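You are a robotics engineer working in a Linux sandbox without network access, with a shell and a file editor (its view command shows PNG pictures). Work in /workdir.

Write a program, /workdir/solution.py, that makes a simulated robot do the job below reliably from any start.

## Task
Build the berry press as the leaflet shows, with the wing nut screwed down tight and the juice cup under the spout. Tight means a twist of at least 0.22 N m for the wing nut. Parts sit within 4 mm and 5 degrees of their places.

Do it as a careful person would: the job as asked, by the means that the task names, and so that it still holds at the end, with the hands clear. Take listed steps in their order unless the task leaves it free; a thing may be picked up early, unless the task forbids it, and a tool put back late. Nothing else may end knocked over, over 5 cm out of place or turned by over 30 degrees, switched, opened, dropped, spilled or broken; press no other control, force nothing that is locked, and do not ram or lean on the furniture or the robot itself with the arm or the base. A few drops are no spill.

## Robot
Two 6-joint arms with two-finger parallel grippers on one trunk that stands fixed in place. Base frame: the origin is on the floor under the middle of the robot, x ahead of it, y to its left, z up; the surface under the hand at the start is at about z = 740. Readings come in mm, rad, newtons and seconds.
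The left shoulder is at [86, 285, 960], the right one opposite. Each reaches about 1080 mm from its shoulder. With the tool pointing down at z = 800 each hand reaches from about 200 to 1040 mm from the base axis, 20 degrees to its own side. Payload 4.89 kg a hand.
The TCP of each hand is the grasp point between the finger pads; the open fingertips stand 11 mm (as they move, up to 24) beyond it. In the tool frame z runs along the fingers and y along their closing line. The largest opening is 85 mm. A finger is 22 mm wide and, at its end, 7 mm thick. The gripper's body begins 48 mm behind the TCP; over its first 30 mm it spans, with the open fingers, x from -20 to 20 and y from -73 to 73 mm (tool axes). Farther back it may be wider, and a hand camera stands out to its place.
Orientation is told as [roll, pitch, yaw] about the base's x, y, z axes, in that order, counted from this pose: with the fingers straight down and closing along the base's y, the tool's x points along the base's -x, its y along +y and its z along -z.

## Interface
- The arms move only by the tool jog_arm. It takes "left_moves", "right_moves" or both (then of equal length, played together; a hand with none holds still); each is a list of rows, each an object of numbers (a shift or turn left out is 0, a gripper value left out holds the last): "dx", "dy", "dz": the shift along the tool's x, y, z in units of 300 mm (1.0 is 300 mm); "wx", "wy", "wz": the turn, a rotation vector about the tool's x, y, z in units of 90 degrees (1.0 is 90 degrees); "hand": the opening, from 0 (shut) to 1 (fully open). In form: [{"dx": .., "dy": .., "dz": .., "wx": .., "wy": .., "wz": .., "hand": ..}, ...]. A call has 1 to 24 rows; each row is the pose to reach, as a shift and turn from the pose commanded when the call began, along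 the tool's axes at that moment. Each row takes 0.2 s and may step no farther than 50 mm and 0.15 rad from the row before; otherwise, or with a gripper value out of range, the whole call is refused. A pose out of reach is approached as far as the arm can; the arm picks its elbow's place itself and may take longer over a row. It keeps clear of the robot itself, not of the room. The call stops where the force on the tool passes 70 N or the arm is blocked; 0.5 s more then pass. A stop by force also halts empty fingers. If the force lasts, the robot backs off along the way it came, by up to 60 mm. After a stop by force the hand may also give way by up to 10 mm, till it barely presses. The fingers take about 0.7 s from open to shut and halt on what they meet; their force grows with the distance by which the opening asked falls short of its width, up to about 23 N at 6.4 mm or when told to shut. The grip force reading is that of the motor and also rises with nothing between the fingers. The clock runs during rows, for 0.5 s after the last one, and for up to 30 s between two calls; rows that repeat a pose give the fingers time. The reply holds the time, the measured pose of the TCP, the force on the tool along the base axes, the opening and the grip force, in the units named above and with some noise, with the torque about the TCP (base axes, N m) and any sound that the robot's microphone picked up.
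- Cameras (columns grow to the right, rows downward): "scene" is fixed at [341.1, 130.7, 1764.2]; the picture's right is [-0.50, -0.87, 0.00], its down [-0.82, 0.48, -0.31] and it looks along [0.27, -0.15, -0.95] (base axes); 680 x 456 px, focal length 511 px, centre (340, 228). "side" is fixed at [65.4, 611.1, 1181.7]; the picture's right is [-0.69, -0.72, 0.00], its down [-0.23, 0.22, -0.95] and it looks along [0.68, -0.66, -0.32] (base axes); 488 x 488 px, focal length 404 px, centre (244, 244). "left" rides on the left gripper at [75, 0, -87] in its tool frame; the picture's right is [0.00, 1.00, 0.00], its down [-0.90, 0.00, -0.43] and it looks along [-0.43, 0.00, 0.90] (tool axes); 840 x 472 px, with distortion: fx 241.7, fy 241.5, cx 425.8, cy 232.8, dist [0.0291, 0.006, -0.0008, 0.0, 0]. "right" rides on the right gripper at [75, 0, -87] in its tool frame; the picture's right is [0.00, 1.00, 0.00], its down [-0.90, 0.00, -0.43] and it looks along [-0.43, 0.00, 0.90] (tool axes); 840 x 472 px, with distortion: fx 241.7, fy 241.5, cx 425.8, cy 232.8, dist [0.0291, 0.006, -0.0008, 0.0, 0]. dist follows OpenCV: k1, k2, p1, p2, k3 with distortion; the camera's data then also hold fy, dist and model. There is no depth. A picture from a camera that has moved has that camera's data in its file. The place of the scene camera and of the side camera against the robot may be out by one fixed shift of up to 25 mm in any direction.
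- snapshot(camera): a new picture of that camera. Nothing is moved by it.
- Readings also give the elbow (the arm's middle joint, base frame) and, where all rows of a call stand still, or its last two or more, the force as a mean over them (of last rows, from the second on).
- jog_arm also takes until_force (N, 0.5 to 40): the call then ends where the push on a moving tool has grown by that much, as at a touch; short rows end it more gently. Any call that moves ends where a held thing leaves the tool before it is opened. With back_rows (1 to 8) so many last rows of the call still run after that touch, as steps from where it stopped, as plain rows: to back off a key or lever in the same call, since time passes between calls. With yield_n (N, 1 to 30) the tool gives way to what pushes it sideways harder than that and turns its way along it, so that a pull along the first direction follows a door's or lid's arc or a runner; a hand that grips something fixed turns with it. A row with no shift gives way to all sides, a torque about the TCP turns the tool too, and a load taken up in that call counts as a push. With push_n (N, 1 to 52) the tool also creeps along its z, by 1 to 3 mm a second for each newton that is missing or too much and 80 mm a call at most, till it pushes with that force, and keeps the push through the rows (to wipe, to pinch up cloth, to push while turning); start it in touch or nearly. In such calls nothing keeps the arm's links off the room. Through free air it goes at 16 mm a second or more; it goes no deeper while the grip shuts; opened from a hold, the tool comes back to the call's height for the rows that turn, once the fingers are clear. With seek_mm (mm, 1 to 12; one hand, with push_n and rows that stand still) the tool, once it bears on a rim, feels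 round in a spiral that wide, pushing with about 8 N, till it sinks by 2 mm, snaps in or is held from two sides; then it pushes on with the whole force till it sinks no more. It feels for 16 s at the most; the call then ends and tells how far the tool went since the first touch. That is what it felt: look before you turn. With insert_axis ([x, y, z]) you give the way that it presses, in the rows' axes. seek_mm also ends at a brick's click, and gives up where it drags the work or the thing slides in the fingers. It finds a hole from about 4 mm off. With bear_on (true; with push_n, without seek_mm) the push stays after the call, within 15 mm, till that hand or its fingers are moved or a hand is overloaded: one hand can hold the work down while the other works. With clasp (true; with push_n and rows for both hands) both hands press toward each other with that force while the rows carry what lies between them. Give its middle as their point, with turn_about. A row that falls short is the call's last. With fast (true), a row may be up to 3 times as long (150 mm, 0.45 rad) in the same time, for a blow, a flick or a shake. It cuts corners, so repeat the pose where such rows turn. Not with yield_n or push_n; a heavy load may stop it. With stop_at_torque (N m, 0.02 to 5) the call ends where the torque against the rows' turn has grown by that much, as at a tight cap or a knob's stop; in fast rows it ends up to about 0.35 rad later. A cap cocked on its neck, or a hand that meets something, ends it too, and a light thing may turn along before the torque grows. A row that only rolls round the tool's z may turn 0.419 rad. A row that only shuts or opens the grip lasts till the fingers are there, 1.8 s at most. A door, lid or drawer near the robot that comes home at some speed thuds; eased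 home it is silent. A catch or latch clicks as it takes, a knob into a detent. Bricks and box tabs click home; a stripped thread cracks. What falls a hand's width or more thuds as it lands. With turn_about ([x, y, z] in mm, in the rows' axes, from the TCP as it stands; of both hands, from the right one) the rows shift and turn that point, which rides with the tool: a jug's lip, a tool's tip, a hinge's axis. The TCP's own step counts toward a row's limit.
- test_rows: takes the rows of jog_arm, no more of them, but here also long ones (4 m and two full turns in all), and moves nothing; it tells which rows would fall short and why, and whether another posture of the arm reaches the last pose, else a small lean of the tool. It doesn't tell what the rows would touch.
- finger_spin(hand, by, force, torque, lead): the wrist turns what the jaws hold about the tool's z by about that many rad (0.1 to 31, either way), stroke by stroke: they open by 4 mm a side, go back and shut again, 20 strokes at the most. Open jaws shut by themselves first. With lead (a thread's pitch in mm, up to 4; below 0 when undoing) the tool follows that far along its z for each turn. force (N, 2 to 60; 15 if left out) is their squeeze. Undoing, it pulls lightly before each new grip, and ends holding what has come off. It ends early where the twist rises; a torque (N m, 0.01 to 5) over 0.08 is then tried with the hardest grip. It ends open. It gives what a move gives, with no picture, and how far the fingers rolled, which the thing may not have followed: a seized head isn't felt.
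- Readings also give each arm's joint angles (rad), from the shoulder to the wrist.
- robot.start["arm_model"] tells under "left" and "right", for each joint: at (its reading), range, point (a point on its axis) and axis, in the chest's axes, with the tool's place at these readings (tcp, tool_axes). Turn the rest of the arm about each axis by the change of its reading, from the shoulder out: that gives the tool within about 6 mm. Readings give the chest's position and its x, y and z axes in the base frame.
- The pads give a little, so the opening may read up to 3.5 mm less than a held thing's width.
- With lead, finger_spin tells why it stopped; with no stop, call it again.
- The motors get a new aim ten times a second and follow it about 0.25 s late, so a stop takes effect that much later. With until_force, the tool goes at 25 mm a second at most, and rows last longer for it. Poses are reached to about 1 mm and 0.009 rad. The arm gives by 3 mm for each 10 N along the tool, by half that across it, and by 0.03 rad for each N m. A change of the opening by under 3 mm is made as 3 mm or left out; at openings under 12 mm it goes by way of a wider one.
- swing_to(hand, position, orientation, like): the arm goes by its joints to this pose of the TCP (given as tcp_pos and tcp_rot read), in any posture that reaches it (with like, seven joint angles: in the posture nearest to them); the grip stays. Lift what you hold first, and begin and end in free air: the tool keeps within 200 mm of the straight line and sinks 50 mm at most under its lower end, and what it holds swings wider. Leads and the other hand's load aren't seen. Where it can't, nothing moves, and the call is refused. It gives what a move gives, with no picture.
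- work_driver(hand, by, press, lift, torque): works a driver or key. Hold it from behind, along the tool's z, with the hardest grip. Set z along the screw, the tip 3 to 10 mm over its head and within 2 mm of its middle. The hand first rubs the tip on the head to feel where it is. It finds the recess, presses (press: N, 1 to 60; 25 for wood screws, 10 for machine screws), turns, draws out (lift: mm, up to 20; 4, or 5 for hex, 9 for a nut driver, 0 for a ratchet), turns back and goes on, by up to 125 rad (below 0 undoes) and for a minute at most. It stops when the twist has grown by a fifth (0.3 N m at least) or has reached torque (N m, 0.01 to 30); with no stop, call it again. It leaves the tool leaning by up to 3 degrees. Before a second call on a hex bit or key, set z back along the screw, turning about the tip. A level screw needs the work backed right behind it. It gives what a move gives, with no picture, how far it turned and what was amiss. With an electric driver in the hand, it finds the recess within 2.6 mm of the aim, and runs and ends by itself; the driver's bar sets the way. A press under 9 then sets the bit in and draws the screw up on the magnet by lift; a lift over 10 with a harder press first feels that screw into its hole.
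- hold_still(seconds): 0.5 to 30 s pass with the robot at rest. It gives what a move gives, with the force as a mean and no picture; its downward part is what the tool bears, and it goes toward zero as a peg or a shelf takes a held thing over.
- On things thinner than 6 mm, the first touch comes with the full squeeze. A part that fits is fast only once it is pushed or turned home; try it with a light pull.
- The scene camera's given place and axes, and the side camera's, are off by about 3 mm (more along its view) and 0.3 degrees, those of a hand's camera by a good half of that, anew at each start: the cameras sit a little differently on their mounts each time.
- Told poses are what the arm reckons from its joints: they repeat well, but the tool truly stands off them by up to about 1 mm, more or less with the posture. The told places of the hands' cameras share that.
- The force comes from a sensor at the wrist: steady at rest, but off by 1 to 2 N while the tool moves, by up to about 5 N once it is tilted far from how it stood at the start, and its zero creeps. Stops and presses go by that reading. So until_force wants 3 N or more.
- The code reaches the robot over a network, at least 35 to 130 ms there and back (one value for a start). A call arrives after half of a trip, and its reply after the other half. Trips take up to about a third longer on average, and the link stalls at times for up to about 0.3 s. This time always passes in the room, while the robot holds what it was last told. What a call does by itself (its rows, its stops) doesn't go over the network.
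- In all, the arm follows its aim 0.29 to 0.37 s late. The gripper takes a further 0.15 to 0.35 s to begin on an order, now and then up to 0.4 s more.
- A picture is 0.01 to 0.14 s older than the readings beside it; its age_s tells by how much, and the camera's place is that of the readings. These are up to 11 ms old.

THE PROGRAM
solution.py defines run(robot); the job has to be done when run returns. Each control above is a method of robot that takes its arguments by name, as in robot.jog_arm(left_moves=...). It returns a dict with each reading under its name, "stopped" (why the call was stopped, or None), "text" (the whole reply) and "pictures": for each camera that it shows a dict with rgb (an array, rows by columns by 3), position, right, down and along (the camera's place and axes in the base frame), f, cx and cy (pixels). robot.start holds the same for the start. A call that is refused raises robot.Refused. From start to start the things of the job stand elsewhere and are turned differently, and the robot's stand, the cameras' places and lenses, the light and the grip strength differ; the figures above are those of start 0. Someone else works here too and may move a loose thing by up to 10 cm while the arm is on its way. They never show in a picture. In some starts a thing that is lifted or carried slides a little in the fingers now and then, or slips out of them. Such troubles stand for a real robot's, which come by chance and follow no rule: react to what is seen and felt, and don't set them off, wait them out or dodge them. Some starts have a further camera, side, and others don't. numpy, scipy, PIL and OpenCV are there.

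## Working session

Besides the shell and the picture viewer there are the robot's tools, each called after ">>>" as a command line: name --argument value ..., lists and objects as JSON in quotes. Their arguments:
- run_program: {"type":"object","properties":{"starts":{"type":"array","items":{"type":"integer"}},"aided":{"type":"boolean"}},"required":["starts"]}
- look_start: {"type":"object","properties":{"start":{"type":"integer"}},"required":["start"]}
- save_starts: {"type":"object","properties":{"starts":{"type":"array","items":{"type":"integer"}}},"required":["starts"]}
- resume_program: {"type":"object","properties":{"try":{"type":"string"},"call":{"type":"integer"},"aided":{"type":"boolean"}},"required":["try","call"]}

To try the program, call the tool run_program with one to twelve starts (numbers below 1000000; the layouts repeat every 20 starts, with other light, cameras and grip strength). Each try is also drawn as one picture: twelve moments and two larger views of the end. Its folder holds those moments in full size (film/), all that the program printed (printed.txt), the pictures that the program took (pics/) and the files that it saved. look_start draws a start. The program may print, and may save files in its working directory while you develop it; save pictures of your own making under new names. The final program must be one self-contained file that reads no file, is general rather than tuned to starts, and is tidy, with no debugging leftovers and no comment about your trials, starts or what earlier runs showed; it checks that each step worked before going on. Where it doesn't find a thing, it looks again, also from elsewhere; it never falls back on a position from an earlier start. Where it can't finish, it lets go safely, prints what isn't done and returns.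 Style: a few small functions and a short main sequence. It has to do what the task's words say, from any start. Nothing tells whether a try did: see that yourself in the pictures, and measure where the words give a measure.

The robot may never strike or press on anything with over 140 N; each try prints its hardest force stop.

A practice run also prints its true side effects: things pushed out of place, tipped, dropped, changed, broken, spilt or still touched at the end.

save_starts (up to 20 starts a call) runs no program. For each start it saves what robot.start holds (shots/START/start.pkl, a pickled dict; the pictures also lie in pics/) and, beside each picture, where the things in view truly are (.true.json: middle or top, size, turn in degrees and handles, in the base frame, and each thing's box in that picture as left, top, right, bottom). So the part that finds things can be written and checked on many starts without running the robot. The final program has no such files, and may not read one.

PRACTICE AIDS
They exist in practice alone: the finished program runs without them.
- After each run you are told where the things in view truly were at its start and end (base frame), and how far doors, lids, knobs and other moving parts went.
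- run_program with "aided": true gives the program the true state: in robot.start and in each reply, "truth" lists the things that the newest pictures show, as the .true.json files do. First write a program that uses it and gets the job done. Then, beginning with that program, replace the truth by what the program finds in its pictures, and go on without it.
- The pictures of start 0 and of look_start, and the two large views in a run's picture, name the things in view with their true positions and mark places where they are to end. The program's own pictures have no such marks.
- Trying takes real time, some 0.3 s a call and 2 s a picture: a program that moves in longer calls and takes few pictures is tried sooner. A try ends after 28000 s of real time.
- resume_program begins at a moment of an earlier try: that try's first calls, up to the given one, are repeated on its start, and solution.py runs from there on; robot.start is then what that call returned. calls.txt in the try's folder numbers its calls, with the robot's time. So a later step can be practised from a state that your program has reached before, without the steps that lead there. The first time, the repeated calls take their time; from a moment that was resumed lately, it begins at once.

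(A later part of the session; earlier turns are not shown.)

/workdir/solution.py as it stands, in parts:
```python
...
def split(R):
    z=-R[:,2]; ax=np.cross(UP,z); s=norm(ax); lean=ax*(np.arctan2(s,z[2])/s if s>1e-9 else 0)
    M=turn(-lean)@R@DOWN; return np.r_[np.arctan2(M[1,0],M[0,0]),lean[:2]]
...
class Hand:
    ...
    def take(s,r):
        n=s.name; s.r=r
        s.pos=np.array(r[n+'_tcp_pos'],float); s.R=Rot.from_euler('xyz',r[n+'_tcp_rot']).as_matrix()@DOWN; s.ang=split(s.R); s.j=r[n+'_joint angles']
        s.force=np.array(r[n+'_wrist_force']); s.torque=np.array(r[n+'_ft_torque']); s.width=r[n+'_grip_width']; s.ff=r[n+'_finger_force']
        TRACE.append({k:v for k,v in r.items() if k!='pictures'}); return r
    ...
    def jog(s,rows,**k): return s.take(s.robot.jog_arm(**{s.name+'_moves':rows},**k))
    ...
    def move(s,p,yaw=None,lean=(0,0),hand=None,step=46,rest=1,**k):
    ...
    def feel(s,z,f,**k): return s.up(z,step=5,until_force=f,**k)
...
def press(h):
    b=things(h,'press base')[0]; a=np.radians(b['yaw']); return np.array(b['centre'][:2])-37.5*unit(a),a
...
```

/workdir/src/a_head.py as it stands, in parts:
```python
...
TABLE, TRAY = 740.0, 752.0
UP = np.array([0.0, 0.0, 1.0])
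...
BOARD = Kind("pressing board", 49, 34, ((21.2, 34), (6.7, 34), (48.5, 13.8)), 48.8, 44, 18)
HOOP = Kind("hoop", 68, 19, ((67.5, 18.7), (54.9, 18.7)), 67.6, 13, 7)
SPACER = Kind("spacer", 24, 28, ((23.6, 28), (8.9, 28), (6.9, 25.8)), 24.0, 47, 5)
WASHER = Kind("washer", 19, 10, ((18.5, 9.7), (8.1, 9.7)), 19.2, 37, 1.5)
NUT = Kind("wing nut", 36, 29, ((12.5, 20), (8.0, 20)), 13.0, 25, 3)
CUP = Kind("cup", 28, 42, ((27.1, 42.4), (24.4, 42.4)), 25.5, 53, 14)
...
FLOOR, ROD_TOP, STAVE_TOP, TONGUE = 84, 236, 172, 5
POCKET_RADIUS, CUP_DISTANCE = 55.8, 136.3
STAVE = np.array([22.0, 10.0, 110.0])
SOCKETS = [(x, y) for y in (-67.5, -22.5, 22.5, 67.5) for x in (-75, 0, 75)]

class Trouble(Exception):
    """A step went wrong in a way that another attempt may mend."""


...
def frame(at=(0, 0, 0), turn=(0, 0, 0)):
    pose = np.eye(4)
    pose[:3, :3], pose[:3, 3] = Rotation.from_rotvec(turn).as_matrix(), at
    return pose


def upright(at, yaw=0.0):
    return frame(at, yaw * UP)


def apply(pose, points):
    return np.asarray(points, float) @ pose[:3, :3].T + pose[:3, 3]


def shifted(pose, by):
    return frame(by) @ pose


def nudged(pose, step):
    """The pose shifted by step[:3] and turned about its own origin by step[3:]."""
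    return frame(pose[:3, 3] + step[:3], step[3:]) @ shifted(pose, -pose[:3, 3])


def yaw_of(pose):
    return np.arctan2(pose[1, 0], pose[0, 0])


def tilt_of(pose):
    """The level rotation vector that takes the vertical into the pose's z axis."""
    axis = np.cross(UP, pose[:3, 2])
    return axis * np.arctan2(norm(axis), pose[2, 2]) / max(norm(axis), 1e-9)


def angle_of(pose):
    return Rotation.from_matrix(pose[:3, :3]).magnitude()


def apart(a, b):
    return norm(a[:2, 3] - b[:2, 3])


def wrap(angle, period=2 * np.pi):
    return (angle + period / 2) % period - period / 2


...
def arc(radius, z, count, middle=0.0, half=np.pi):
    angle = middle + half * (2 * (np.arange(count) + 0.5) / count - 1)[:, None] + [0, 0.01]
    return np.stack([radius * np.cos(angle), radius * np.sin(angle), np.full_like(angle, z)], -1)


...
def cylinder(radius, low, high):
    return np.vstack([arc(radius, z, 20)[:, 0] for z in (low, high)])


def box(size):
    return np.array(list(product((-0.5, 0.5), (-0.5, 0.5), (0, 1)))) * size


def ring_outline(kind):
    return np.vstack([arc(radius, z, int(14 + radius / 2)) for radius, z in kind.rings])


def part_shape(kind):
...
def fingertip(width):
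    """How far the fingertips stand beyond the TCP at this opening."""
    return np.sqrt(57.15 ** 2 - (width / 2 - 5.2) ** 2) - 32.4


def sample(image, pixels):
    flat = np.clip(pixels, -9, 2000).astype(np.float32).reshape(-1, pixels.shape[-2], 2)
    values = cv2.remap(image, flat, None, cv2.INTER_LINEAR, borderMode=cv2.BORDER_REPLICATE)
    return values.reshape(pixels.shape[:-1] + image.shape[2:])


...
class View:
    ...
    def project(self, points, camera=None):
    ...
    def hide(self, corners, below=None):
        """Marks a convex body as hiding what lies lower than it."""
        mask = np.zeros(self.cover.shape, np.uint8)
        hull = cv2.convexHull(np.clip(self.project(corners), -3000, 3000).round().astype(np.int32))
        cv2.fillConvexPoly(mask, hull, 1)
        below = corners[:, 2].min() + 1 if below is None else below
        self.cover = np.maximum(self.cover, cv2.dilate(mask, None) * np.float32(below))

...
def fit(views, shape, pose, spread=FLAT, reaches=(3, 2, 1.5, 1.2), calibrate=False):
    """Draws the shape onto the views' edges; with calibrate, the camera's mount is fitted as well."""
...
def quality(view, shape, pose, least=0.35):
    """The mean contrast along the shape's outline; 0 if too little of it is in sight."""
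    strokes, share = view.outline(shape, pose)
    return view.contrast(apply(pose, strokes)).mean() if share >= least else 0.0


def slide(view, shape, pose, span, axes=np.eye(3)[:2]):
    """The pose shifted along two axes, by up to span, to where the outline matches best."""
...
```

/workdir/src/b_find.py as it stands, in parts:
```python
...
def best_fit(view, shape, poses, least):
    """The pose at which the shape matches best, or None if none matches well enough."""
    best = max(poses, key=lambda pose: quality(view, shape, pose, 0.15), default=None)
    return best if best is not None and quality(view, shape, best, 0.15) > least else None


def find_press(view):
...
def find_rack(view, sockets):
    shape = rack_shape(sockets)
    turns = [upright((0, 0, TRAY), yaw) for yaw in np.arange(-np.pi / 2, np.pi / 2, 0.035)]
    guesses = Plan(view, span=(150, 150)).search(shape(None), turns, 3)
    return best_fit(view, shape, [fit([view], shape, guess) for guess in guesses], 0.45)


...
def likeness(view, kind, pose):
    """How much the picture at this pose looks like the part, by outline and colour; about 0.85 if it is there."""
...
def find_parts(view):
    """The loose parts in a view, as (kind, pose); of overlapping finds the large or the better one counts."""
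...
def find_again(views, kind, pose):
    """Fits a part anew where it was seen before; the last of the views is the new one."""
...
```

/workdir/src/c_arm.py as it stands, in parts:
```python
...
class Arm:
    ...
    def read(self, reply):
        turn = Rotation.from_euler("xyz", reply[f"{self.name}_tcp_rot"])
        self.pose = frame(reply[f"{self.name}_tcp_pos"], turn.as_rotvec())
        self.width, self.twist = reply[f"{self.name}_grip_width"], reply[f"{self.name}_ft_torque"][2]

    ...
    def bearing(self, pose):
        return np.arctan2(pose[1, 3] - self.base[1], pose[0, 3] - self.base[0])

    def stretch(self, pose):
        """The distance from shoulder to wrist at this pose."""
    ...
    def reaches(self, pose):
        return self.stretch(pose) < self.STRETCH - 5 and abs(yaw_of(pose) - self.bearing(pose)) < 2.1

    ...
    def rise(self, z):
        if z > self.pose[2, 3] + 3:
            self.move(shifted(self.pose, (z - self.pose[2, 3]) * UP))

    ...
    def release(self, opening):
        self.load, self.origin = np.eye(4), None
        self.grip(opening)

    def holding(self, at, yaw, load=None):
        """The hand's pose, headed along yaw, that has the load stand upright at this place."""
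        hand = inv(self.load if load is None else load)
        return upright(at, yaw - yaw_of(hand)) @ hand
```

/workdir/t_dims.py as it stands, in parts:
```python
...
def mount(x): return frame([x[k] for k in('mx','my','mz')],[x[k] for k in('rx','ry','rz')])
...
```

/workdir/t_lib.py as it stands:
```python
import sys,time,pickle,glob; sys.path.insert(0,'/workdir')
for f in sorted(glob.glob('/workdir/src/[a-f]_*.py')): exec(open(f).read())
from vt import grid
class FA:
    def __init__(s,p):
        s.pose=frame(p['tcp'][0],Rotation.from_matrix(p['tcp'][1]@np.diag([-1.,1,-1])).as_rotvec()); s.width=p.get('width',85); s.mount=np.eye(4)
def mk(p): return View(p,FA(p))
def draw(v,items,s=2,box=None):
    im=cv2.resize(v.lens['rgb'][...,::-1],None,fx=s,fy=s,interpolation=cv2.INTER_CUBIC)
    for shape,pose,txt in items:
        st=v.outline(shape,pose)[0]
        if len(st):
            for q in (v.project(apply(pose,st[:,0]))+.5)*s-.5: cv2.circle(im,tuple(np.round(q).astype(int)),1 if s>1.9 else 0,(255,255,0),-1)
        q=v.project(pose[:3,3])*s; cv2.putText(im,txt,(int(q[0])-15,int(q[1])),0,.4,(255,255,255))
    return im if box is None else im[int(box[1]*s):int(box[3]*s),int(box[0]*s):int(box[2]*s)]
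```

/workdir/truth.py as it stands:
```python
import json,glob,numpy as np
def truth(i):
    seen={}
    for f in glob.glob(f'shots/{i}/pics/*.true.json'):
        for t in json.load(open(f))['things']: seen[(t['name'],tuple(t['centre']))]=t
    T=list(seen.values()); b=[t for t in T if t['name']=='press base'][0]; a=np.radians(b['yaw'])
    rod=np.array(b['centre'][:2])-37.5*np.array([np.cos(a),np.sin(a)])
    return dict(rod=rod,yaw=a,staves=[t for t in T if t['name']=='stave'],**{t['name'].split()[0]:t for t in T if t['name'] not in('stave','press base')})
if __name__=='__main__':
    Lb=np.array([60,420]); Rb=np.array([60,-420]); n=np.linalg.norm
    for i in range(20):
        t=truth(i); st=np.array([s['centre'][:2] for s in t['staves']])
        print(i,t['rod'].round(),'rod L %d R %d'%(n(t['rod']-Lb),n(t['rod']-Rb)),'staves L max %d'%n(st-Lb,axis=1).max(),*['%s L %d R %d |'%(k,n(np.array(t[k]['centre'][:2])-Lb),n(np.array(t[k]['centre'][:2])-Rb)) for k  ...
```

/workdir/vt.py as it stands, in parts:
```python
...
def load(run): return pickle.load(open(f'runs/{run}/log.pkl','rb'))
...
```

```bash
cd /workdir && cat > src/d_job.py <<'E'
# ---------------------------------------------------------------- the bench

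class Bench:
    """The two arms, and what is known of the things on the table."""

    def __init__(self, robot):
        self.left, self.right = Arm(robot, "left"), Arm(robot, "right")
        self.arm = self.left  # the one at work
        self.press = self.rack = None
        self.sockets = list(SOCKETS)  # those of the rack that still hold a stave
        self.bodies = [cylinder(6, FLOOR, ROD_TOP)]  # what stands on the press and hides it
        self.vacated = []  # flat places that parts were taken from

    def place(self, x, y, z):
        """A point by its offset from the rod and its height over the table."""
        return np.array([self.press[0, 3] + x, self.press[1, 3] + y, TABLE + z])

    def park(self, arm):
        home = frame((480, 540 * arm.side, CLEAR + 30))
        if apart(arm.pose, home) > 10:
            arm.rise(CLEAR)
            arm.move(home)

    def use(self, arm):
        self.park(self.right if arm is self.left else self.left)
        self.arm = arm

    def travel(self, goal, opening=None, within=3.0):
        """Takes the working hand up, across and down; over the rod, if the way leads near it."""
        arm = self.arm
        near = gap(self.press[:2, 3], arm.pose[:2, 3], goal[:2, 3])[0] < 190
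        height = max(CLEAR if near else 890, min(arm.pose[2, 3], goal[2, 3]))
        if arm.origin is not None:
            height = max(height, CLEAR - 25 - (arm.load[2, 3] if near else 150))
        arm.rise(height)
        over = shifted(goal, max(height - goal[2, 3], 0) * UP)
        if over[2, 3] > goal[2, 3] + 1:
            arm.move(over, opening)
        arm.move(goal, opening, within)

    def hide_press(self, view, pose):
        view.hide(apply(pose, cylinder(95, 74, 76)), TABLE + 50)
        for body in self.bodies:
            view.hide(apply(pose, body))

    def track_press(self, view):
        """Fits the press anew in this view."""
        cover = view.cover
        self.hide_press(view, self.press)
        pose = best_fit(view, press_shape, [fit([view], press_shape, self.press)], 0.5)
        if pose is None:
            view.cover = cover
            pose = find_press(view)
            if pose is not None:
                self.press = pose
            raise Trouble("the press is not where it was")
        self.press = pose

    def overlook(self):
        """A view of the press from above."""
        arm = self.arm
        if apart(arm.pose, self.press) < 80:
            arm.rise(CLEAR)
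        else:
            self.travel(upright(self.place(0, 0, CLEAR - TABLE), arm.bearing(self.press)))
        view = arm.look()
        self.track_press(view)
        return view


def gap(point, start, end):
    """How near a straight way comes to a point, and where."""
    way = end - start
    nearest = start + way * np.clip((point - start) @ way / max(way @ way, 1e-9), 0, 1)
    return norm(nearest - point), nearest


def survey_press(bench):
    """Finds the press, and learns from it how each hand's camera sits on its mount."""
    bench.use(bench.left)
    for x, y in ((680, 170), (780, 100), (600, 300), (560, 0), (800, 330)):
        bench.left.rise(CLEAR)
        bench.left.move(frame((x, y, CLEAR + 50)), 85)
        bench.press = find_press(bench.left.look())
        if bench.press is not None:
            break
    else:
        raise Trouble("the press is not in sight")
    for arm in (bench.left, bench.right):
        bench.use(arm)
        views = []
        for turn, back, z in ((0, 60, 350), (1.1, 30, 285), (-1.1, 30, 285), (-0.1, 20, 285)):
            yaw = arm.bearing(bench.press) + turn
            bench.travel(upright(bench.place(-back * np.cos(yaw), -back * np.sin(yaw), z), yaw), 85)
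            views.append(arm.look())
            bench.hide_press(views[-1], bench.press)
        turns = [bench.press @ upright((0, 0, 0), k * np.pi / 6) for k in range(12)]
        turns = [slide(views[0], press_shape, pose, 6) for pose in turns]
        guess = max(turns, key=lambda pose: sum(quality(view, press_shape, pose) for view in views))
        bench.press = fit(views, press_shape, guess, reaches=(5, 4, 3, 2, 1.5, 1.2), calibrate=True)
        if min(quality(view, press_shape, bench.press) for view in views) < 0.5:
            raise Trouble("the views of the press do not agree")


# ---------------------------------------------------------------- taking a part

def grip_on(kind, pitch):
    """The hand's pose on a part, in the part's frame, when the hand leans back by the pitch."""
    tip, sin, cos = fingertip(kind.width), np.sin(pitch), np.cos(pitch)
    return frame(((9 - tip) * sin, -61 * (kind is HOOP), kind.clear + tip * cos + 8 * sin), (0, -pitch, 0))


def jaw_opening(kind):
    return kind.width + (26 if kind is HOOP else 18)


def hand_points(kind):
    """Points on the outside of the open gripper and its camera, the fingertips first."""
    half, tip = jaw_opening(kind) / 2, fingertip(kind.width)
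    rims = [(9, half, -tip), (9, half + 10, -tip), (11, half + 15, 22 - tip), (12, half + 30, 49 - tip), (40, 70, 70)]
    points = [(x * a, y * b, z) for x, y, z in rims for a in (-1, 0, 1) for b in (-1, 1)]
    return np.array(points + list(product((-100, -55), (-25, 25), (65,))))


def crowding(view, points, obstacles):
    """How deep these points would reach into the obstacles, the tray or the table."""
    depth = sum(np.minimum(radius + 6 - norm(points[:, :2] - pose[:2, 3], axis=1), pose[2, 3] + height + 4 - points[:, 2])
                .clip(0).sum() for pose, radius, height in obstacles)
    red, green, _ = sample(view.image, view.project(points * (1, 1, 0) + (TABLE + 6) * UP)).T ** 2
    return depth + (np.where(red > 1.08 * green, TRAY, TABLE) + 1 - points[:, 2]).clip(0).sum()


def grips(arm, kind, pose, pitches):
    """The hand poses on the part that the arm reaches, each with how awkward it is."""
    turns = np.arange(0, 2 * np.pi, np.pi / 12)
    if kind is NUT:
        turns = turns[abs(wrap(turns, np.pi)) < 0.55]
    for turn, pitch in product(turns, pitches):
        hand = pose @ upright((0, 0, 0), turn) @ grip_on(kind, pitch)
        if arm.reaches(hand) and arm.reaches(shifted(hand, 60 * UP)):
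            yield hand, 25 * pitch + 3 * abs(yaw_of(hand) - yaw_of(arm.pose)) + 12 * (kind is NUT) * abs(wrap(turn, np.pi))


def parts_in_view(bench):
    view = bench.arm.look()
    bench.hide_press(view, bench.press)
    view.hide(apply(bench.press, cylinder(95, 74, ROD_TOP)))
    return view, find_parts(view)


def locate(bench, kind):
    """Looks for a loose part of this kind: over the tray first, then all round the press."""
    spots = [(-55, -420), (105, -420), (-55, -270), (105, -270), (-55, -560), (105, -560), (-130, -100)]
    spots += [(-100, 120), (100, 150), (-100, 330), (100, 330)]
    for x, y in spots:
        bench.use(bench.right if y < 0 else bench.left)
        bench.travel(frame(bench.place(x, y, CLEAR - TABLE - 5)), 85)
        poses = [pose for found, pose in parts_in_view(bench)[1] if found is kind]
        if poses:
            return poses[0]
    raise Trouble(f"no {kind.name} is in sight")


def pick(bench, kind, pose, pitches):
    """Takes up the part seen at this pose, looking ever closer in case it is moved."""
    arm = bench.arm
    yaw = arm.bearing(pose)
    z = 900 if apart(pose, bench.press) > 250 else CLEAR
    bench.travel(upright((*pose[:2, 3], z), yaw) @ frame((45, 0, 0)), 85)
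    overhead, parts = parts_in_view(bench)
    pose = min((at for found, at in parts if found is kind), key=lambda at: apart(at, pose), default=pose)
    obstacles = [(at, found.radius, found.height) for found, at in parts if apart(at, pose) > 15]
    obstacles += [(bench.press, 100, 80), (bench.press, 72, ROD_TOP + 20)]
    for look in range(2):
        options = grips(arm, kind, pose, pitches)
        options = [(cost + crowding(overhead, apply(hand, hand_points(kind)), obstacles), hand) for hand, cost in options]
        if not options:
            raise Trouble(f"the {kind.name} is out of reach")
        hand = min(options, key=lambda option: option[0])[1]
        arm.move(shifted(hand, (58 - kind.clear) * pose[:3, 2]), jaw_opening(kind), 1.0)
        if look == 0:
            pose = find_again([overhead, arm.look()], kind, pose)
    if arm.feel(hand, 5):
        arm.move(shifted(arm.pose, 1.5 * UP))
    now = find_again([arm.look()], kind, pose)
    if apart(now, pose) > 5:
        raise Trouble(f"the {kind.name} has moved")
    arm.take(pose, kind.width)
    if norm(tilt_of(pose)) < 0.01 and kind.radius > 40:
        bench.vacated.append(pose)
    arm.move(shifted(arm.pose, 40 * pose[:3, 2]))


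def set_down(bench, hand):
    """Lowers the load at this pose of the hand until it stands, and lets it go."""
    arm = bench.arm
    bench.travel(shifted(hand, 35 * UP), within=0.7)
    arm.feel(shifted(hand, -2 * UP), 4)
    arm.release(min(arm.width + 16, 85))
    arm.move(shifted(arm.pose, 50 * UP))


def fetch(bench, kind, at, heading):
    """Gets a part into a hand that reaches this place; heading gives an arm's yaw there.

    What only the right hand reaches is first set down nearer, if only the left one can deliver it.
    """
    pose = locate(bench, kind)
    choice = PITCHES[2:] if kind is CUP else PITCHES
    for ferried in (False, True):
        for arm in (bench.right, bench.left):
            pitches = [p for p in choice if arm.reaches(arm.holding(at, heading(arm), inv(grip_on(kind, p))))]
            if norm(pose[:2, 3] - arm.base[:2]) < 960 + 80 * (arm is bench.right) and any(grips(arm, kind, pose, pitches)):
                bench.use(arm)
                return pick(bench, kind, pose, pitches)
        if ferried or not bench.vacated:
            raise Trouble(f"neither hand can take the {kind.name} to its place")
        bench.use(bench.right)
        pick(bench, kind, pose, PITCHES)
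        pose = bench.vacated[0]
        set_down(bench, bench.right.holding(pose[:3, 3], 0))


# ---------------------------------------------------------------- fitting a part

def check_load(bench, kind):
    """Sees, in one picture, how the part lies in the fingers and where the press stands."""
    arm, shape = bench.arm, part_shape(kind)
    view = arm.look()
    pads = arm.pose @ frame((0, 0, -15))
    rolls = np.arange(-0.05, 0.26, 0.05) if kind is HOOP else [0]
    slips = [np.r_[-drop * UP, arm.pose[:3, :2] @ (-roll, pitch)]
             for drop, roll, pitch in product(range(-2, 13, 2), rolls, np.arange(-0.15, 0.16, 0.05))]
    guesses = [nudged(pads, slip) @ inv(pads) @ arm.pose @ arm.load for slip in slips]
    guess = max(guesses, key=lambda p: quality(view, shape, p, 0.15) - 0.3 * norm(tilt_of(p)))
    pose = best_fit(view, shape, [fit([view], shape, guess, (1.5, 1.5, 1.5, 0.03, 0.03, 0.05 * (kind is NUT)))], 0.4)
    if pose is not None:
        arm.load = inv(arm.pose) @ pose
    if kind is not HOOP:
        arm.load[1, 3] = 0
        view.hide(apply(arm.pose @ arm.load, cylinder(kind.radius + 1, 0, kind.height)))
    else:
        for k in range(12):
            sector = np.vstack([arc(r, z, 3, k * np.pi / 6, 0.42)[:, 0] for r in (54, 69) for z in (0, 19)])
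            view.hide(apply(arm.pose @ arm.load, sector))
    bench.track_press(view)


def feed(arm, at, yaw, rim, end, force):
    """Lowers the load past a rim to the end height; where it lands on the rim, tries a little aside."""
    rings = [(0, 0)] + [(r, a) for r, count in ((1.4, 6), (2.8, 10)) for a in np.arange(count) * 2 * np.pi / count]
    for radius, way in rings:
        x, y = at[0] + radius * np.cos(way), at[1] + radius * np.sin(way)
        arm.move(arm.holding((x, y, max(rim + 5, (arm.pose @ arm.load)[2, 3])), yaw), within=0.5)
        touched = arm.feel(arm.holding((x, y, end), yaw), force)
        if not touched or (arm.pose @ arm.load)[2, 3] < rim - 4:
            return
        arm.move(shifted(arm.pose, 5 * UP))
    raise Trouble("the part does not go in")


def stack(bench, kind, seat):
    """Brings a round part down over the rod, to its seat or as far as the hand can follow it."""
    rim = TABLE + (STAVE_TOP if kind is HOOP else ROD_TOP)
    fetch(bench, kind, bench.place(0, 0, ROD_TOP + 8), lambda arm: arm.bearing(bench.press))
    arm = bench.arm
    yaw = arm.bearing(bench.press)
    bench.travel(arm.holding(bench.place(0, 0, ROD_TOP + 30), yaw))
    check_load(bench, kind)
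    start = arm.holding(bench.place(0, 0, rim - TABLE + 8), yaw)
    arm.move(start)
    lowest = LOWEST - (start[2, 3] - rim - 8)
    feed(arm, bench.press[:2, 3], yaw, rim, max(TABLE + seat - 1, lowest), 5)
    arm.release(kind.width + 17)


def stacked(bench, kind, seat):
    view = bench.overlook()
    goal = bench.press @ frame((0, 0, seat))
    view.hide(apply(bench.press, cylinder(6.5, seat + kind.rings[0][1], ROD_TOP + 1)))
    shape = part_shape(kind) if kind is NUT else lambda eye: ring_outline(kind)
    turns = np.arange(0, np.pi, 0.08) if kind is NUT else [0]
    guesses = [goal @ upright(rise * UP, turn) for rise, turn in product(range(-4, 13, 2), turns)]
    guess = max(guesses, key=lambda pose: quality(view, shape, pose, 0.15))
    pose = best_fit(view, shape, [fit([view], shape, guess, (1, 1, 2, 0.03, 0.03, 0.05 * (kind is NUT)))], 0.45)
    if pose is None or norm(pose[:3, 3] - goal[:3, 3]) > 4 or norm(tilt_of(pose)) > 0.08:
        return False
    bench.top = pose
    if kind is HOOP:
        bench.bodies += [np.vstack([arc(r, seat + z, 3, k * np.pi / 6, 0.42)[:, 0] for r in (54, 69) for z in (0, 19)])
                         for k in range(12)]
    else:
        bench.bodies.append(cylinder(kind.foot + 1, seat, seat + kind.rings[0][1]))
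    return True


# ---------------------------------------------------------------- the staves

def pocket(number):
    """A stave's pose in this pocket of the press, counted from the spout."""
    return upright((0, 0, 0), number * np.pi / 6) @ upright((POCKET_RADIUS, 0, STAVE_TOP - STAVE[2]), np.pi / 2)


def locate_rack(bench):
    for x, y in ((30, 230), (-80, 300), (110, 300), (30, 420)):
        bench.travel(frame(bench.place(x, y, CLEAR - TABLE + 30)), 85)
        bench.rack = find_rack(bench.arm.look(), bench.sockets)
        if bench.rack is not None:
            return
    raise Trouble("the rack is not in sight")


def see_stave(view, pose, span):
    return best_fit(view, stave_shape, [fit([view], stave_shape, slide(view, stave_shape, pose, span),
                                            (2, 2, 0, 0, 0, 0.03), (2, 1.5, 1.2))], 0.4)


def take_stave(bench):
    arm = bench.arm
    if bench.rack is None:
        locate_rack(bench)
    expected = bench.rack @ frame((*bench.sockets[0], 0))
    grip = frame((0, 0, STAVE[2] + 8))
    bench.travel(expected @ grip @ frame((0, 0, 28)), 28)
    stave = see_stave(arm.look(), expected, 6)
    if stave is None:
        bench.rack, bench.sockets = None, bench.sockets[1:] + bench.sockets[:1]
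        raise Trouble("the stave is not in its socket")
    arm.move(stave @ grip @ frame((0, 0, 24)), within=0.6)
    if arm.feel(stave @ grip, 5):
        bench.rack = None
        raise Trouble("the fingers met something beside the stave")
    arm.take(stave, STAVE[1])
    arm.load = frame((arm.load[0, 3], 0, arm.load[2, 3]), (0, Rotation.from_matrix(arm.load[:3, :3]).as_rotvec()[1], 0))
    bench.sockets.pop(0)


def set_stave(bench, number):
    """Takes a stave from the rack, carries it round the rod and stands it in a pocket."""
    bench.use(bench.left)
    take_stave(bench)
    arm, z = bench.arm, TABLE + STAVE_TOP + 12
    goal = bench.press @ pocket(number)
    yaw = wrap(yaw_of(goal), np.pi)
    arm.rise(z + STAVE[2] + 8)
    rod = bench.press[:2, 3]
    distance, nearest = gap(rod, arm.pose[:2, 3], goal[:2, 3])
    if distance < 45:
        aside = (nearest - rod) / distance if distance > 2 else np.array([-1.0, 0])
        arm.move(arm.holding((*rod + 65 * aside, z), yaw))
    arm.move(arm.holding((*goal[:2, 3], z), yaw))
    view = arm.look()
    view.hide(apply(arm.pose @ arm.load, box(STAVE + 2)))
    bench.track_press(view)
    goal = bench.press @ pocket(number)
    feed(arm, goal[:2, 3], yaw + wrap(yaw_of(goal) - yaw, np.pi), TABLE + FLOOR, LOWEST + arm.load[2, 3], 10)
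    arm.release(18)


def stave_set(bench, number):
    view = bench.overlook()
    goal = bench.press @ pocket(number)
    pose = see_stave(view, goal, 8)
    if pose is None or apart(pose, goal) > 3.5:
        return False
    bench.bodies.append(apply(pocket(number) @ frame((0, 0, 22)), box(STAVE + (2, 2, -22))))
    return True


# ---------------------------------------------------------------- the nut and the cup

def screw_down(bench):
    """Turns the nut by half turns until it bears on the washer, then draws it tight."""
    arm = bench.left
    bench.use(arm)
    bench.overlook()
    last = arm.bearing(bench.press) - np.pi / 2
    yaw = last + (yaw_of(bench.top) - last - 0.2) % np.pi + 0.2
    hub = bench.place(0, 0, SEAT_NUT + 28.5)
    arm.move(upright((*hub[:2], CLEAR), yaw), 85)
    for stroke in range(20):
        arm.move(upright(hub, yaw), within=0.7)
        zero = arm.twist
        arm.grip(0)
        if abs(arm.width - NUT.width) > 4:
            raise Trouble("the jaws did not close on the hub of the nut")
        turn = np.linspace(0, last - yaw, int((yaw - last) / 0.26) + 2)[1:]
        if arm.jog([np.r_[0, 0, 0, 0, 0, angle] for angle in turn], push_n=3, stop_at_torque=0.12):
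            break
        arm.grip(85)
        arm.jog([np.r_[0, 0, 0, 0, 0, angle] for angle in np.linspace(0, np.pi, 10)[1:]])
        yaw = last + np.pi
    for _ in range(40):
        if abs(arm.twist - zero) >= TIGHT:
            bench.tight = True
            break
        arm.jog([np.r_[0, 0, 0, 0, 0, -0.03]] * 2)
    arm.grip(85)


def screwed_down(bench):
    return bench.tight and stacked(bench, NUT, SEAT_NUT)


def set_cup(bench):
    """Slides the cup in under the spout."""
    def heading(arm):
        inward = yaw_of(bench.press @ upright((0, 0, 0), np.pi))
        return np.clip(arm.bearing(bench.press), inward - 0.4, inward + 0.4)

    def hand(distance, z):
        return bench.arm.holding(apply(bench.press, (distance, 0, z)), heading(bench.arm))

    fetch(bench, CUP, apply(bench.press, (CUP_DISTANCE + 21, 0, 60)), heading)
    arm = bench.arm
    bench.travel(hand(CUP_DISTANCE + 40, 130))
    check_load(bench, CUP)
    arm.move(hand(CUP_DISTANCE + 22, 40), within=0.7)
    for distance, z in ((22, 15), (13, 9.5), (0, 8)):
        if arm.feel(hand(CUP_DISTANCE + distance, z), 4):
            arm.move(hand(CUP_DISTANCE + 22, 16))
            raise Trouble("the cup met something on its way in")
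    arm.move(hand(CUP_DISTANCE, 8), within=0.5)
    arm.feel(hand(CUP_DISTANCE, TONGUE - 3), 3, 2)
    arm.release(72)
    arm.move(shifted(arm.pose, bench.press[:3, :3] @ (12, 0, 50)))
    arm.move(shifted(arm.pose, bench.press[:3, :3] @ (25, 0, 70)))


def cup_set(bench):
    arm = bench.arm
    goal = bench.press @ frame((CUP_DISTANCE, 0, TONGUE))
    if apart(arm.pose, goal) > 60:
        bench.travel(upright(apply(goal, (40, 0, 160)), arm.bearing(goal)))
    view, shape = arm.look(), part_shape(CUP)
    bench.track_press(view)
    goal = bench.press @ frame((CUP_DISTANCE, 0, TONGUE))
    pose = best_fit(view, shape, [fit([view], shape, slide(view, shape, goal, 8))], 0.45)
    return pose is not None and apart(pose, goal) < 3.5


# ---------------------------------------------------------------- the job

def let_go(bench):
    """Puts back what the working hand still holds."""
    if bench.arm.origin is not None:
        set_down(bench, bench.arm.origin)


def achieve(bench, do, done, *arguments):
    """Makes several attempts at a step, and tells whether it is then seen to be done."""
    for _ in range(ATTEMPTS):
        try:
            try:
                do(bench, *arguments)
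            except Trouble as trouble:
                print(f"Trouble: {trouble}")
                let_go(bench)
            if done(bench, *arguments):
                return True
        except Trouble as trouble:
            print(f"Trouble: {trouble}")
    return False


def run(robot):
    bench = Bench(robot)
    bench.tight = False
    steps = [("finding the press", survey_press, lambda bench: bench.press is not None)]
    steps += [("pressing board", stack, stacked, BOARD, FLOOR)]
    steps += [(f"stave {k + 1}", set_stave, stave_set, n) for k, n in enumerate((0, 1, -1, 2, -2, 3, -3, 4, -4, 5, -5, 6))]
    steps += [("hoop", stack, stacked, HOOP, SEAT_HOOP)]
    steps += [(f"spacer {k + 1}", stack, stacked, SPACER, FLOOR + BOARD.height + k * SPACER.height) for k in range(3)]
    steps += [("washer", stack, stacked, WASHER, SEAT_NUT - WASHER.height),
              ("wing nut", stack, stacked, NUT, SEAT_NUT + 10),
              ("tightening the nut", screw_down, screwed_down),
              ("juice cup", set_cup, cup_set)]
    while steps and achieve(bench, *steps[0][1:]):
        steps.pop(0)
    for arm in (bench.left, bench.right):
        bench.park(arm)
    print("Not done: " + ", ".join(step[0] for step in steps) if steps else "The press is built.")
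E
python3 - <<'E'
s=open('/workdir/src/a_head.py').read()
s=s.replace('''

class Trouble(''','''SEAT_HOOP, SEAT_NUT = 156, 212

CLEAR = 1030  # height of the TCP at which the fingers pass over the finished press
LOWEST = 934  # height of the TCP at which the palm still clears the rod
PITCHES = (0, 0.14, 0.28, 0.42)  # leaning the hand back adds reach
TIGHT = 0.32  # N m
ATTEMPTS = 5


class Trouble(''')
open('/workdir/src/a_head.py','w').write(s)
E
cat > src/z_dev.py <<'E'


# ======== dev wrapper ========
import pickle as _pk, time as _time, traceback as _tb
_N = []; _T = []; _V = []; _S = {'n': 0, 't': 0, 'truth': None, 'depth': 0}
_print = print
def _flush(): open('notes.txt', 'w').write('\n'.join(_N) + '\n')
def note(*a): _N.append('%4d %6.1f ' % (_S['n'], _S['t']) + '  ' * _S['depth'] + ' '.join(map(str, a))); _flush()
def print(*a): note('PRINT', *a); _print('%.0f' % _S['t'], *a)
def _f(x):
    if isinstance(x, np.ndarray) and x.shape == (4, 4):
        return '[%.1f %.1f %.1f y%.3f t%.3f,%.3f]' % (*x[:3, 3], yaw_of(x), *tilt_of(x)[:2])
    if isinstance(x, Kind): return x.name
    if isinstance(x, View): return 'v%d' % x.n
    if isinstance(x, Arm): return x.name
    if isinstance(x, Bench) or callable(x): return ''
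    if isinstance(x, (list, tuple)): return '(' + ' '.join(map(_f, x)) + ')'
    if isinstance(x, np.ndarray): return str(x.round(2).tolist()) if x.size < 8 else 'arr'
    if isinstance(x, float): return '%.3f' % x
    return str(x)
class _Proxy:
    def __init__(s, r): s.r = r; s.start = r.start; s.Refused = r.Refused
    def __getattr__(s, k):
        def call(**kw):
            r = getattr(s.r, k)(**kw); _S['n'] += 1; _S['t'] = r.get('time', _S['t'])
            if r.get('truth'): _S['truth'] = r['truth']
            _T.append({a: b for a, b in r.items() if a != 'pictures'})
            if k != 'snapshot':
                n = 'left' if 'left_moves' in kw else 'right'
                extra = ' / '.join(l[:70] for l in r['text'].split('\n') if l.startswith(('heard', 'stopped', 'row', 'fell')))
                if extra: note('!', n, r[n + '_tcp_pos'], 'F', r[n + '_wrist_force'], 'w', r[n + '_grip_width'], extra)
            return r
        return call
def _trace(owner, name, after=None, enter=False):
    fn = owner[name] if isinstance(owner, dict) else getattr(owner, name)
    def w(*a, **k):
        if enter: note('>', name, *map(_f, a)); _S['depth'] += 1
        try: r = fn(*a, **k)
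        finally: _S['depth'] -= enter
        if after: after(r, *a, **k)
        return r
    owner.__setitem__(name, w) if isinstance(owner, dict) else setattr(owner, name, w)
def _true(name, pose):
    ts = [t for t in _S['truth'] or [] if t['name'].startswith(name[:4])]
    if not ts: return ''
    t = min(ts, key=lambda t: norm(np.array(t['centre'][:2]) - pose[:2, 3]))
    return 'TRUE %s t%s' % (t['centre'], t['tilt'])
def _look(v, arm):
    v.n = _S['n']; _V.append(dict(n=v.n, arm=arm.name, pose=arm.pose, width=arm.width, mount=arm.mount, load=arm.load))
def _best(r, view, shape, poses, least):
    q = max([(quality(view, shape, p, .15), i) for i, p in enumerate(poses)], default=(0, None))
    note('fit', _f(view), shape.__name__[:6], '%.2f' % q[0], 'OK' if r is not None else 'NO', '' if q[1] is None else _f(poses[q[1]]))
_G = globals()
_trace(Arm, 'look', _look)
_trace(_G, 'best_fit', _best)
_trace(_G, 'find_parts', lambda r, v: note('parts', _f(v), *['%s%s %.2f' % (k.name[:4], _f(p), likeness(v, k, p)) for k, p in r]))
_trace(_G, 'find_again', lambda r, vs, k, p: note('again', _f(vs), _f(r), '%.2f' % likeness(vs[-1], k, r), _true(k.name, r)))
_trace(_G, 'survey_press', lambda r, b: note('mounts', _f(b.left.mount), _f(b.right.mount), _f(b.press)))
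_trace(_G, 'check_load', lambda r, b, k: note('load', _f(b.arm.load), _f(b.arm.pose @ b.arm.load), _true(k.name, b.arm.pose)))
_trace(Arm, 'take', lambda r, arm, p, w: note('take', _f(arm.pose), 'w', arm.width, 'load', _f(arm.load)))
_trace(Arm, 'release', lambda r, arm, o: note('release', _f(arm.pose)))
_trace(_G, 'achieve', lambda r, *a: note('=' * 8, r), enter=True)
_run = run
def run(robot):
    t0 = _time.time()
    try: _run(_Proxy(robot))
    except Exception: note(_tb.format_exc()); _print(_tb.format_exc()[-600:])
    finally: _pk.dump(_T, open('trace.pkl', 'wb')); _pk.dump(_V, open('views.pkl', 'wb')); _print('sim', _S['t'], 'real', round(_time.time() - t0))
E
cat > build.sh <<'E'
#!/bin/bash
# build.sh [final] : concatenates the sources into solution.py
cd /workdir; cat src/[a-f]_*.py > solution.py
[ "$1" = final ] || cat src/z_dev.py >> solution.py
[ -n "$2" ] && cat $2 >> solution.py
python3 -c "import solution" && wc -l solution.py
E
chmod +x build.sh; ./build.sh; sed -n 28,45p src/a_head.py
```

```text
1106 solution.py

# The press, with heights above the table.
FLOOR, ROD_TOP, STAVE_TOP, TONGUE = 84, 236, 172, 5
POCKET_RADIUS, CUP_DISTANCE = 55.8, 136.3
STAVE = np.array([22.0, 10.0, 110.0])
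SOCKETS = [(x, y) for y in (-67.5, -22.5, 22.5, 67.5) for x in (-75, 0, 75)]
SEAT_HOOP, SEAT_NUT = 156, 212

CLEAR = 1030  # height of the TCP at which the fingers pass over the finished press
LOWEST = 934  # height of the TCP at which the palm still clears the rod
PITCHES = (0, 0.14, 0.28, 0.42)  # leaning the hand back adds reach
TIGHT = 0.32  # N m
ATTEMPTS = 5


class Trouble(Exception):
    """A step went wrong in a way that another attempt may mend."""
```

```bash
cd /workdir && cat > t_mock.py <<'E'
"""kinematic dry run with perfect vision: catches code errors, row limits, reach and rod clearance"""
exec(open('t_lib.py').read())
from truth import truth
class Mock:
    class Refused(Exception): pass
    def __init__(s,i):
        s.start=pickle.load(open(f'shots/{i}/start.pkl','rb')); T=truth(i); s.t=0; s.calls=0; s.pics=0; s.worst=(99,None)
        s.pose={n:frame(s.start[n+'_tcp_pos']) for n in('left','right')}; s.w={'left':85,'right':85}; s.tw=0; s.rolls=0
        s.press=upright((*T['rod'],740),T['yaw']); s.rack=upright((*np.mean([t['centre'][:2] for t in T['staves']],0),752))
        rng=np.random.default_rng(i); P=[[HOOP,frame((*T['hoop']['centre'][:2],752))],[BOARD,frame((*T['pressing']['centre'][:2],752))]]
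        for k in(SPACER,SPACER,SPACER,WASHER,NUT,CUP):
            while True:
                p=upright((T['rod'][0]+rng.uniform(-170,120),T['rod'][1]-rng.uniform(290,560),752),rng.uniform(-3,3))
                if all(apart(p,q)>k.radius+o.radius+15 for o,q in P): break
            P.append([k,p])
        s.parts=P; s.held=None
    def reply(s):
        r={'stopped':None,'time':s.t}
        for n,p in s.pose.items():
            r[n+'_tcp_pos']=p[:3,3].round(1); r[n+'_tcp_rot']=Rotation.from_matrix(p[:3,:3]).as_euler('xyz').round(3); r[n+'_grip_width']=s.w[n]; r[n+'_ft_torque']=[0,0,s.tw]
        return r
    def jog_arm(s,left_moves=None,right_moves=None,**k):
        n='left' if left_moves else 'right'; rows=left_moves or right_moves; assert len(rows)<=24
        p0=prev=s.pose[n]; arm=getattr(B,n); stop=None
        for r in rows:
            v=np.array([r[a] for a in('dx','dy','dz','wx','wy','wz')])*[-300,300,-300,-np.pi/2,np.pi/2,-np.pi/2]; p=p0@frame(v[:3],v[3:]); h=inv(prev)@p
            assert norm(h[:3,3])<50 and (angle_of(h)<.15 or (not v[:5].any() and angle_of(h)<.419)),(norm(h[:3,3]),angle_of(h))
            assert arm.stretch(p)<813,arm.stretch(p); assert abs(wrap(yaw_of(p)-arm.bearing(p)))<2.8
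            if 'hand' in r:
                assert 0<=r['hand']<=1
                if r['hand']>0:
                    s.w[n]=r['hand']*85
                    if s.held is not None and s.held[2]==n:
                        s.held[0][1]=p@s.held[1]; s.held[0][1][2,3]=752 if apart(s.held[0][1],s.press)>170 else 900; s.held=None
                else:
                    near=[q for q in s.parts if apart(q[1],p)<(70 if q[0] is HOOP else 15) and abs(q[1][2,3]-p[2,3])<60]
                    s.w[n]=near[0][0].width if near else 25 if p[2,3]>960 else 10
                    if near: s.held=(near[0],inv(p)@near[0][1],n)
            for a in np.linspace(0,1,6):
                q=shifted(p,(prev[:3,3]-p[:3,3])*a); w=s.w[n]/2; t=fingertip(s.w[n])
                pts=apply(q,[(x,sg*y,z) for x in(-11,0,11) for sg in(-1,1) for y,z in((w,-t),(w+8,-t),(w+15,22-t))]+[(x,y,65) for x in(-100,-55) for y in(-25,0,25)])
                d=np.maximum(norm(pts[:,:2]-s.press[:2,3],axis=1)-6,pts[:,2]-976).min()
                if d<s.worst[0] and s.w[n]!=25: s.worst=(round(d,1),STEP[0])
            prev=p
        s.pose[n]=p; s.t+=.2*len(rows)+.65+(1 if len(rows)==1 else 0); s.calls+=1
        if 'stop_at_torque' in k:
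            s.rolls+=1
            if s.rolls>12: stop='torque'
        elif s.rolls>12 and not k and len(rows)==2 and abs(rows[0]['wz'])>.01 and rows[0]['dz']==0: s.tw+=.04
        return {**s.reply(),'stopped':stop}
class V:
    def __init__(s,arm): s.arm=arm; s.cover=None; s.tool=arm.pose; R.pics+=1; R.t+=.4
    def hide(s,*a): pass
Arm.look=lambda arm:V(arm)
def fit(views,shape,pose,*a,**k): return pose
def slide(view,shape,pose,*a): return pose
def quality(view,shape,pose,*a):
    if shape is press_shape: return 1-abs(wrap(yaw_of(pose)-yaw_of(R.press)))
    return 1-(0.001*abs(pose[2,3]-WANT[0]) if WANT[0] else 0)
WANT=[0]
def find_press(v): return R.press
def find_rack(v,s): return R.rack
def find_parts(v): return [(k,p) for k,p in R.parts if p[2,3]<800 and abs(p[0,3]-v.tool[0,3]+40)<130 and abs(p[1,3]-v.tool[1,3])<250]
def find_again(vs,k,p): return p
def check_load(b,k): R.pics+=1
_cr=crowding
def crowding(view,points,obstacles): return 0
_st=stacked
def stacked(b,k,seat): WANT[0]=740+seat; r=_st(b,k,seat); WANT[0]=0; return r
_B=Bench
def Bench(r):
    global B; B=_B(r); return B
_ach=achieve; STEP=[0]
def achieve(b,do,*a): STEP[0]=do.__name__+str([getattr(x,'name',x) for x in a[1:]]); return _ach(b,do,*a)
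for i in map(int,sys.argv[1:]):
    R=Mock(i); t0=time.time(); run(R); print(i,'sim %.0f calls %d pics %d cpu %.1f'%(R.t,R.calls,R.pics,time.time()-t0),R.worst)
E
python3 t_mock.py 0 1 12
```

```text
The press is built.
0 sim 821 calls 380 pics 99 cpu 2.0 (np.float64(12.5), "stack['washer', 202]")
The press is built.
1 sim 955 calls 428 pics 107 cpu 3.0 (np.float64(12.4), "stack['washer', 202]")
The press is built.
12 sim 833 calls 380 pics 99 cpu 2.3 (np.float64(12.8), "stack['washer', 202]")
```

```bash
cd /workdir && python3 t_mock.py 2 3 4 5 6 7 8 9 10 11 13 14 15 16 17 18 19 | grep -v "is built"; ./build.sh
```

```text
2 sim 819 calls 378 pics 97 cpu 2.0 (np.float64(12.5), "stack['washer', 202]")
3 sim 819 calls 380 pics 98 cpu 1.9 (np.float64(12.5), "stack['washer', 202]")
4 sim 819 calls 378 pics 98 cpu 1.8 (np.float64(12.5), "stack['washer', 202]")
5 sim 826 calls 382 pics 100 cpu 1.9 (np.float64(12.4), "stack['washer', 202]")
6 sim 813 calls 376 pics 97 cpu 1.8 (np.float64(12.4), "stack['washer', 202]")
7 sim 821 calls 379 pics 98 cpu 1.9 (np.float64(12.5), "stack['washer', 202]")
8 sim 821 calls 379 pics 98 cpu 1.9 (np.float64(12.5), "stack['washer', 202]")
9 sim 824 calls 379 pics 98 cpu 2.0 (np.float64(12.5), "stack['washer', 202]")
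10 sim 821 calls 380 pics 98 cpu 1.9 (np.float64(12.5), "stack['washer', 202]")
11 sim 823 calls 380 pics 99 cpu 1.9 (np.float64(12.5), "stack['washer', 202]")
13 sim 825 calls 381 pics 99 cpu 1.9 (np.float64(12.5), "stack['washer', 202]")
14 sim 823 calls 381 pics 99 cpu 1.9 (np.float64(12.4), "stack['washer', 202]")
15 sim 870 calls 397 pics 102 cpu 2.3 (np.float64(12.8), "stack['washer', 202]")
16 sim 816 calls 377 pics 98 cpu 1.9 (np.float64(12.5), "stack['washer', 202]")
17 sim 824 calls 378 pics 98 cpu 1.9 (np.float64(12.7), "stack['washer', 202]")
18 sim 824 calls 380 pics 99 cpu 1.9 (np.float64(12.4), "stack['washer', 202]")
19 sim 831 calls 380 pics 99 cpu 2.0 (np.float64(12.8), "stack['washer', 202]")
1106 solution.py
```

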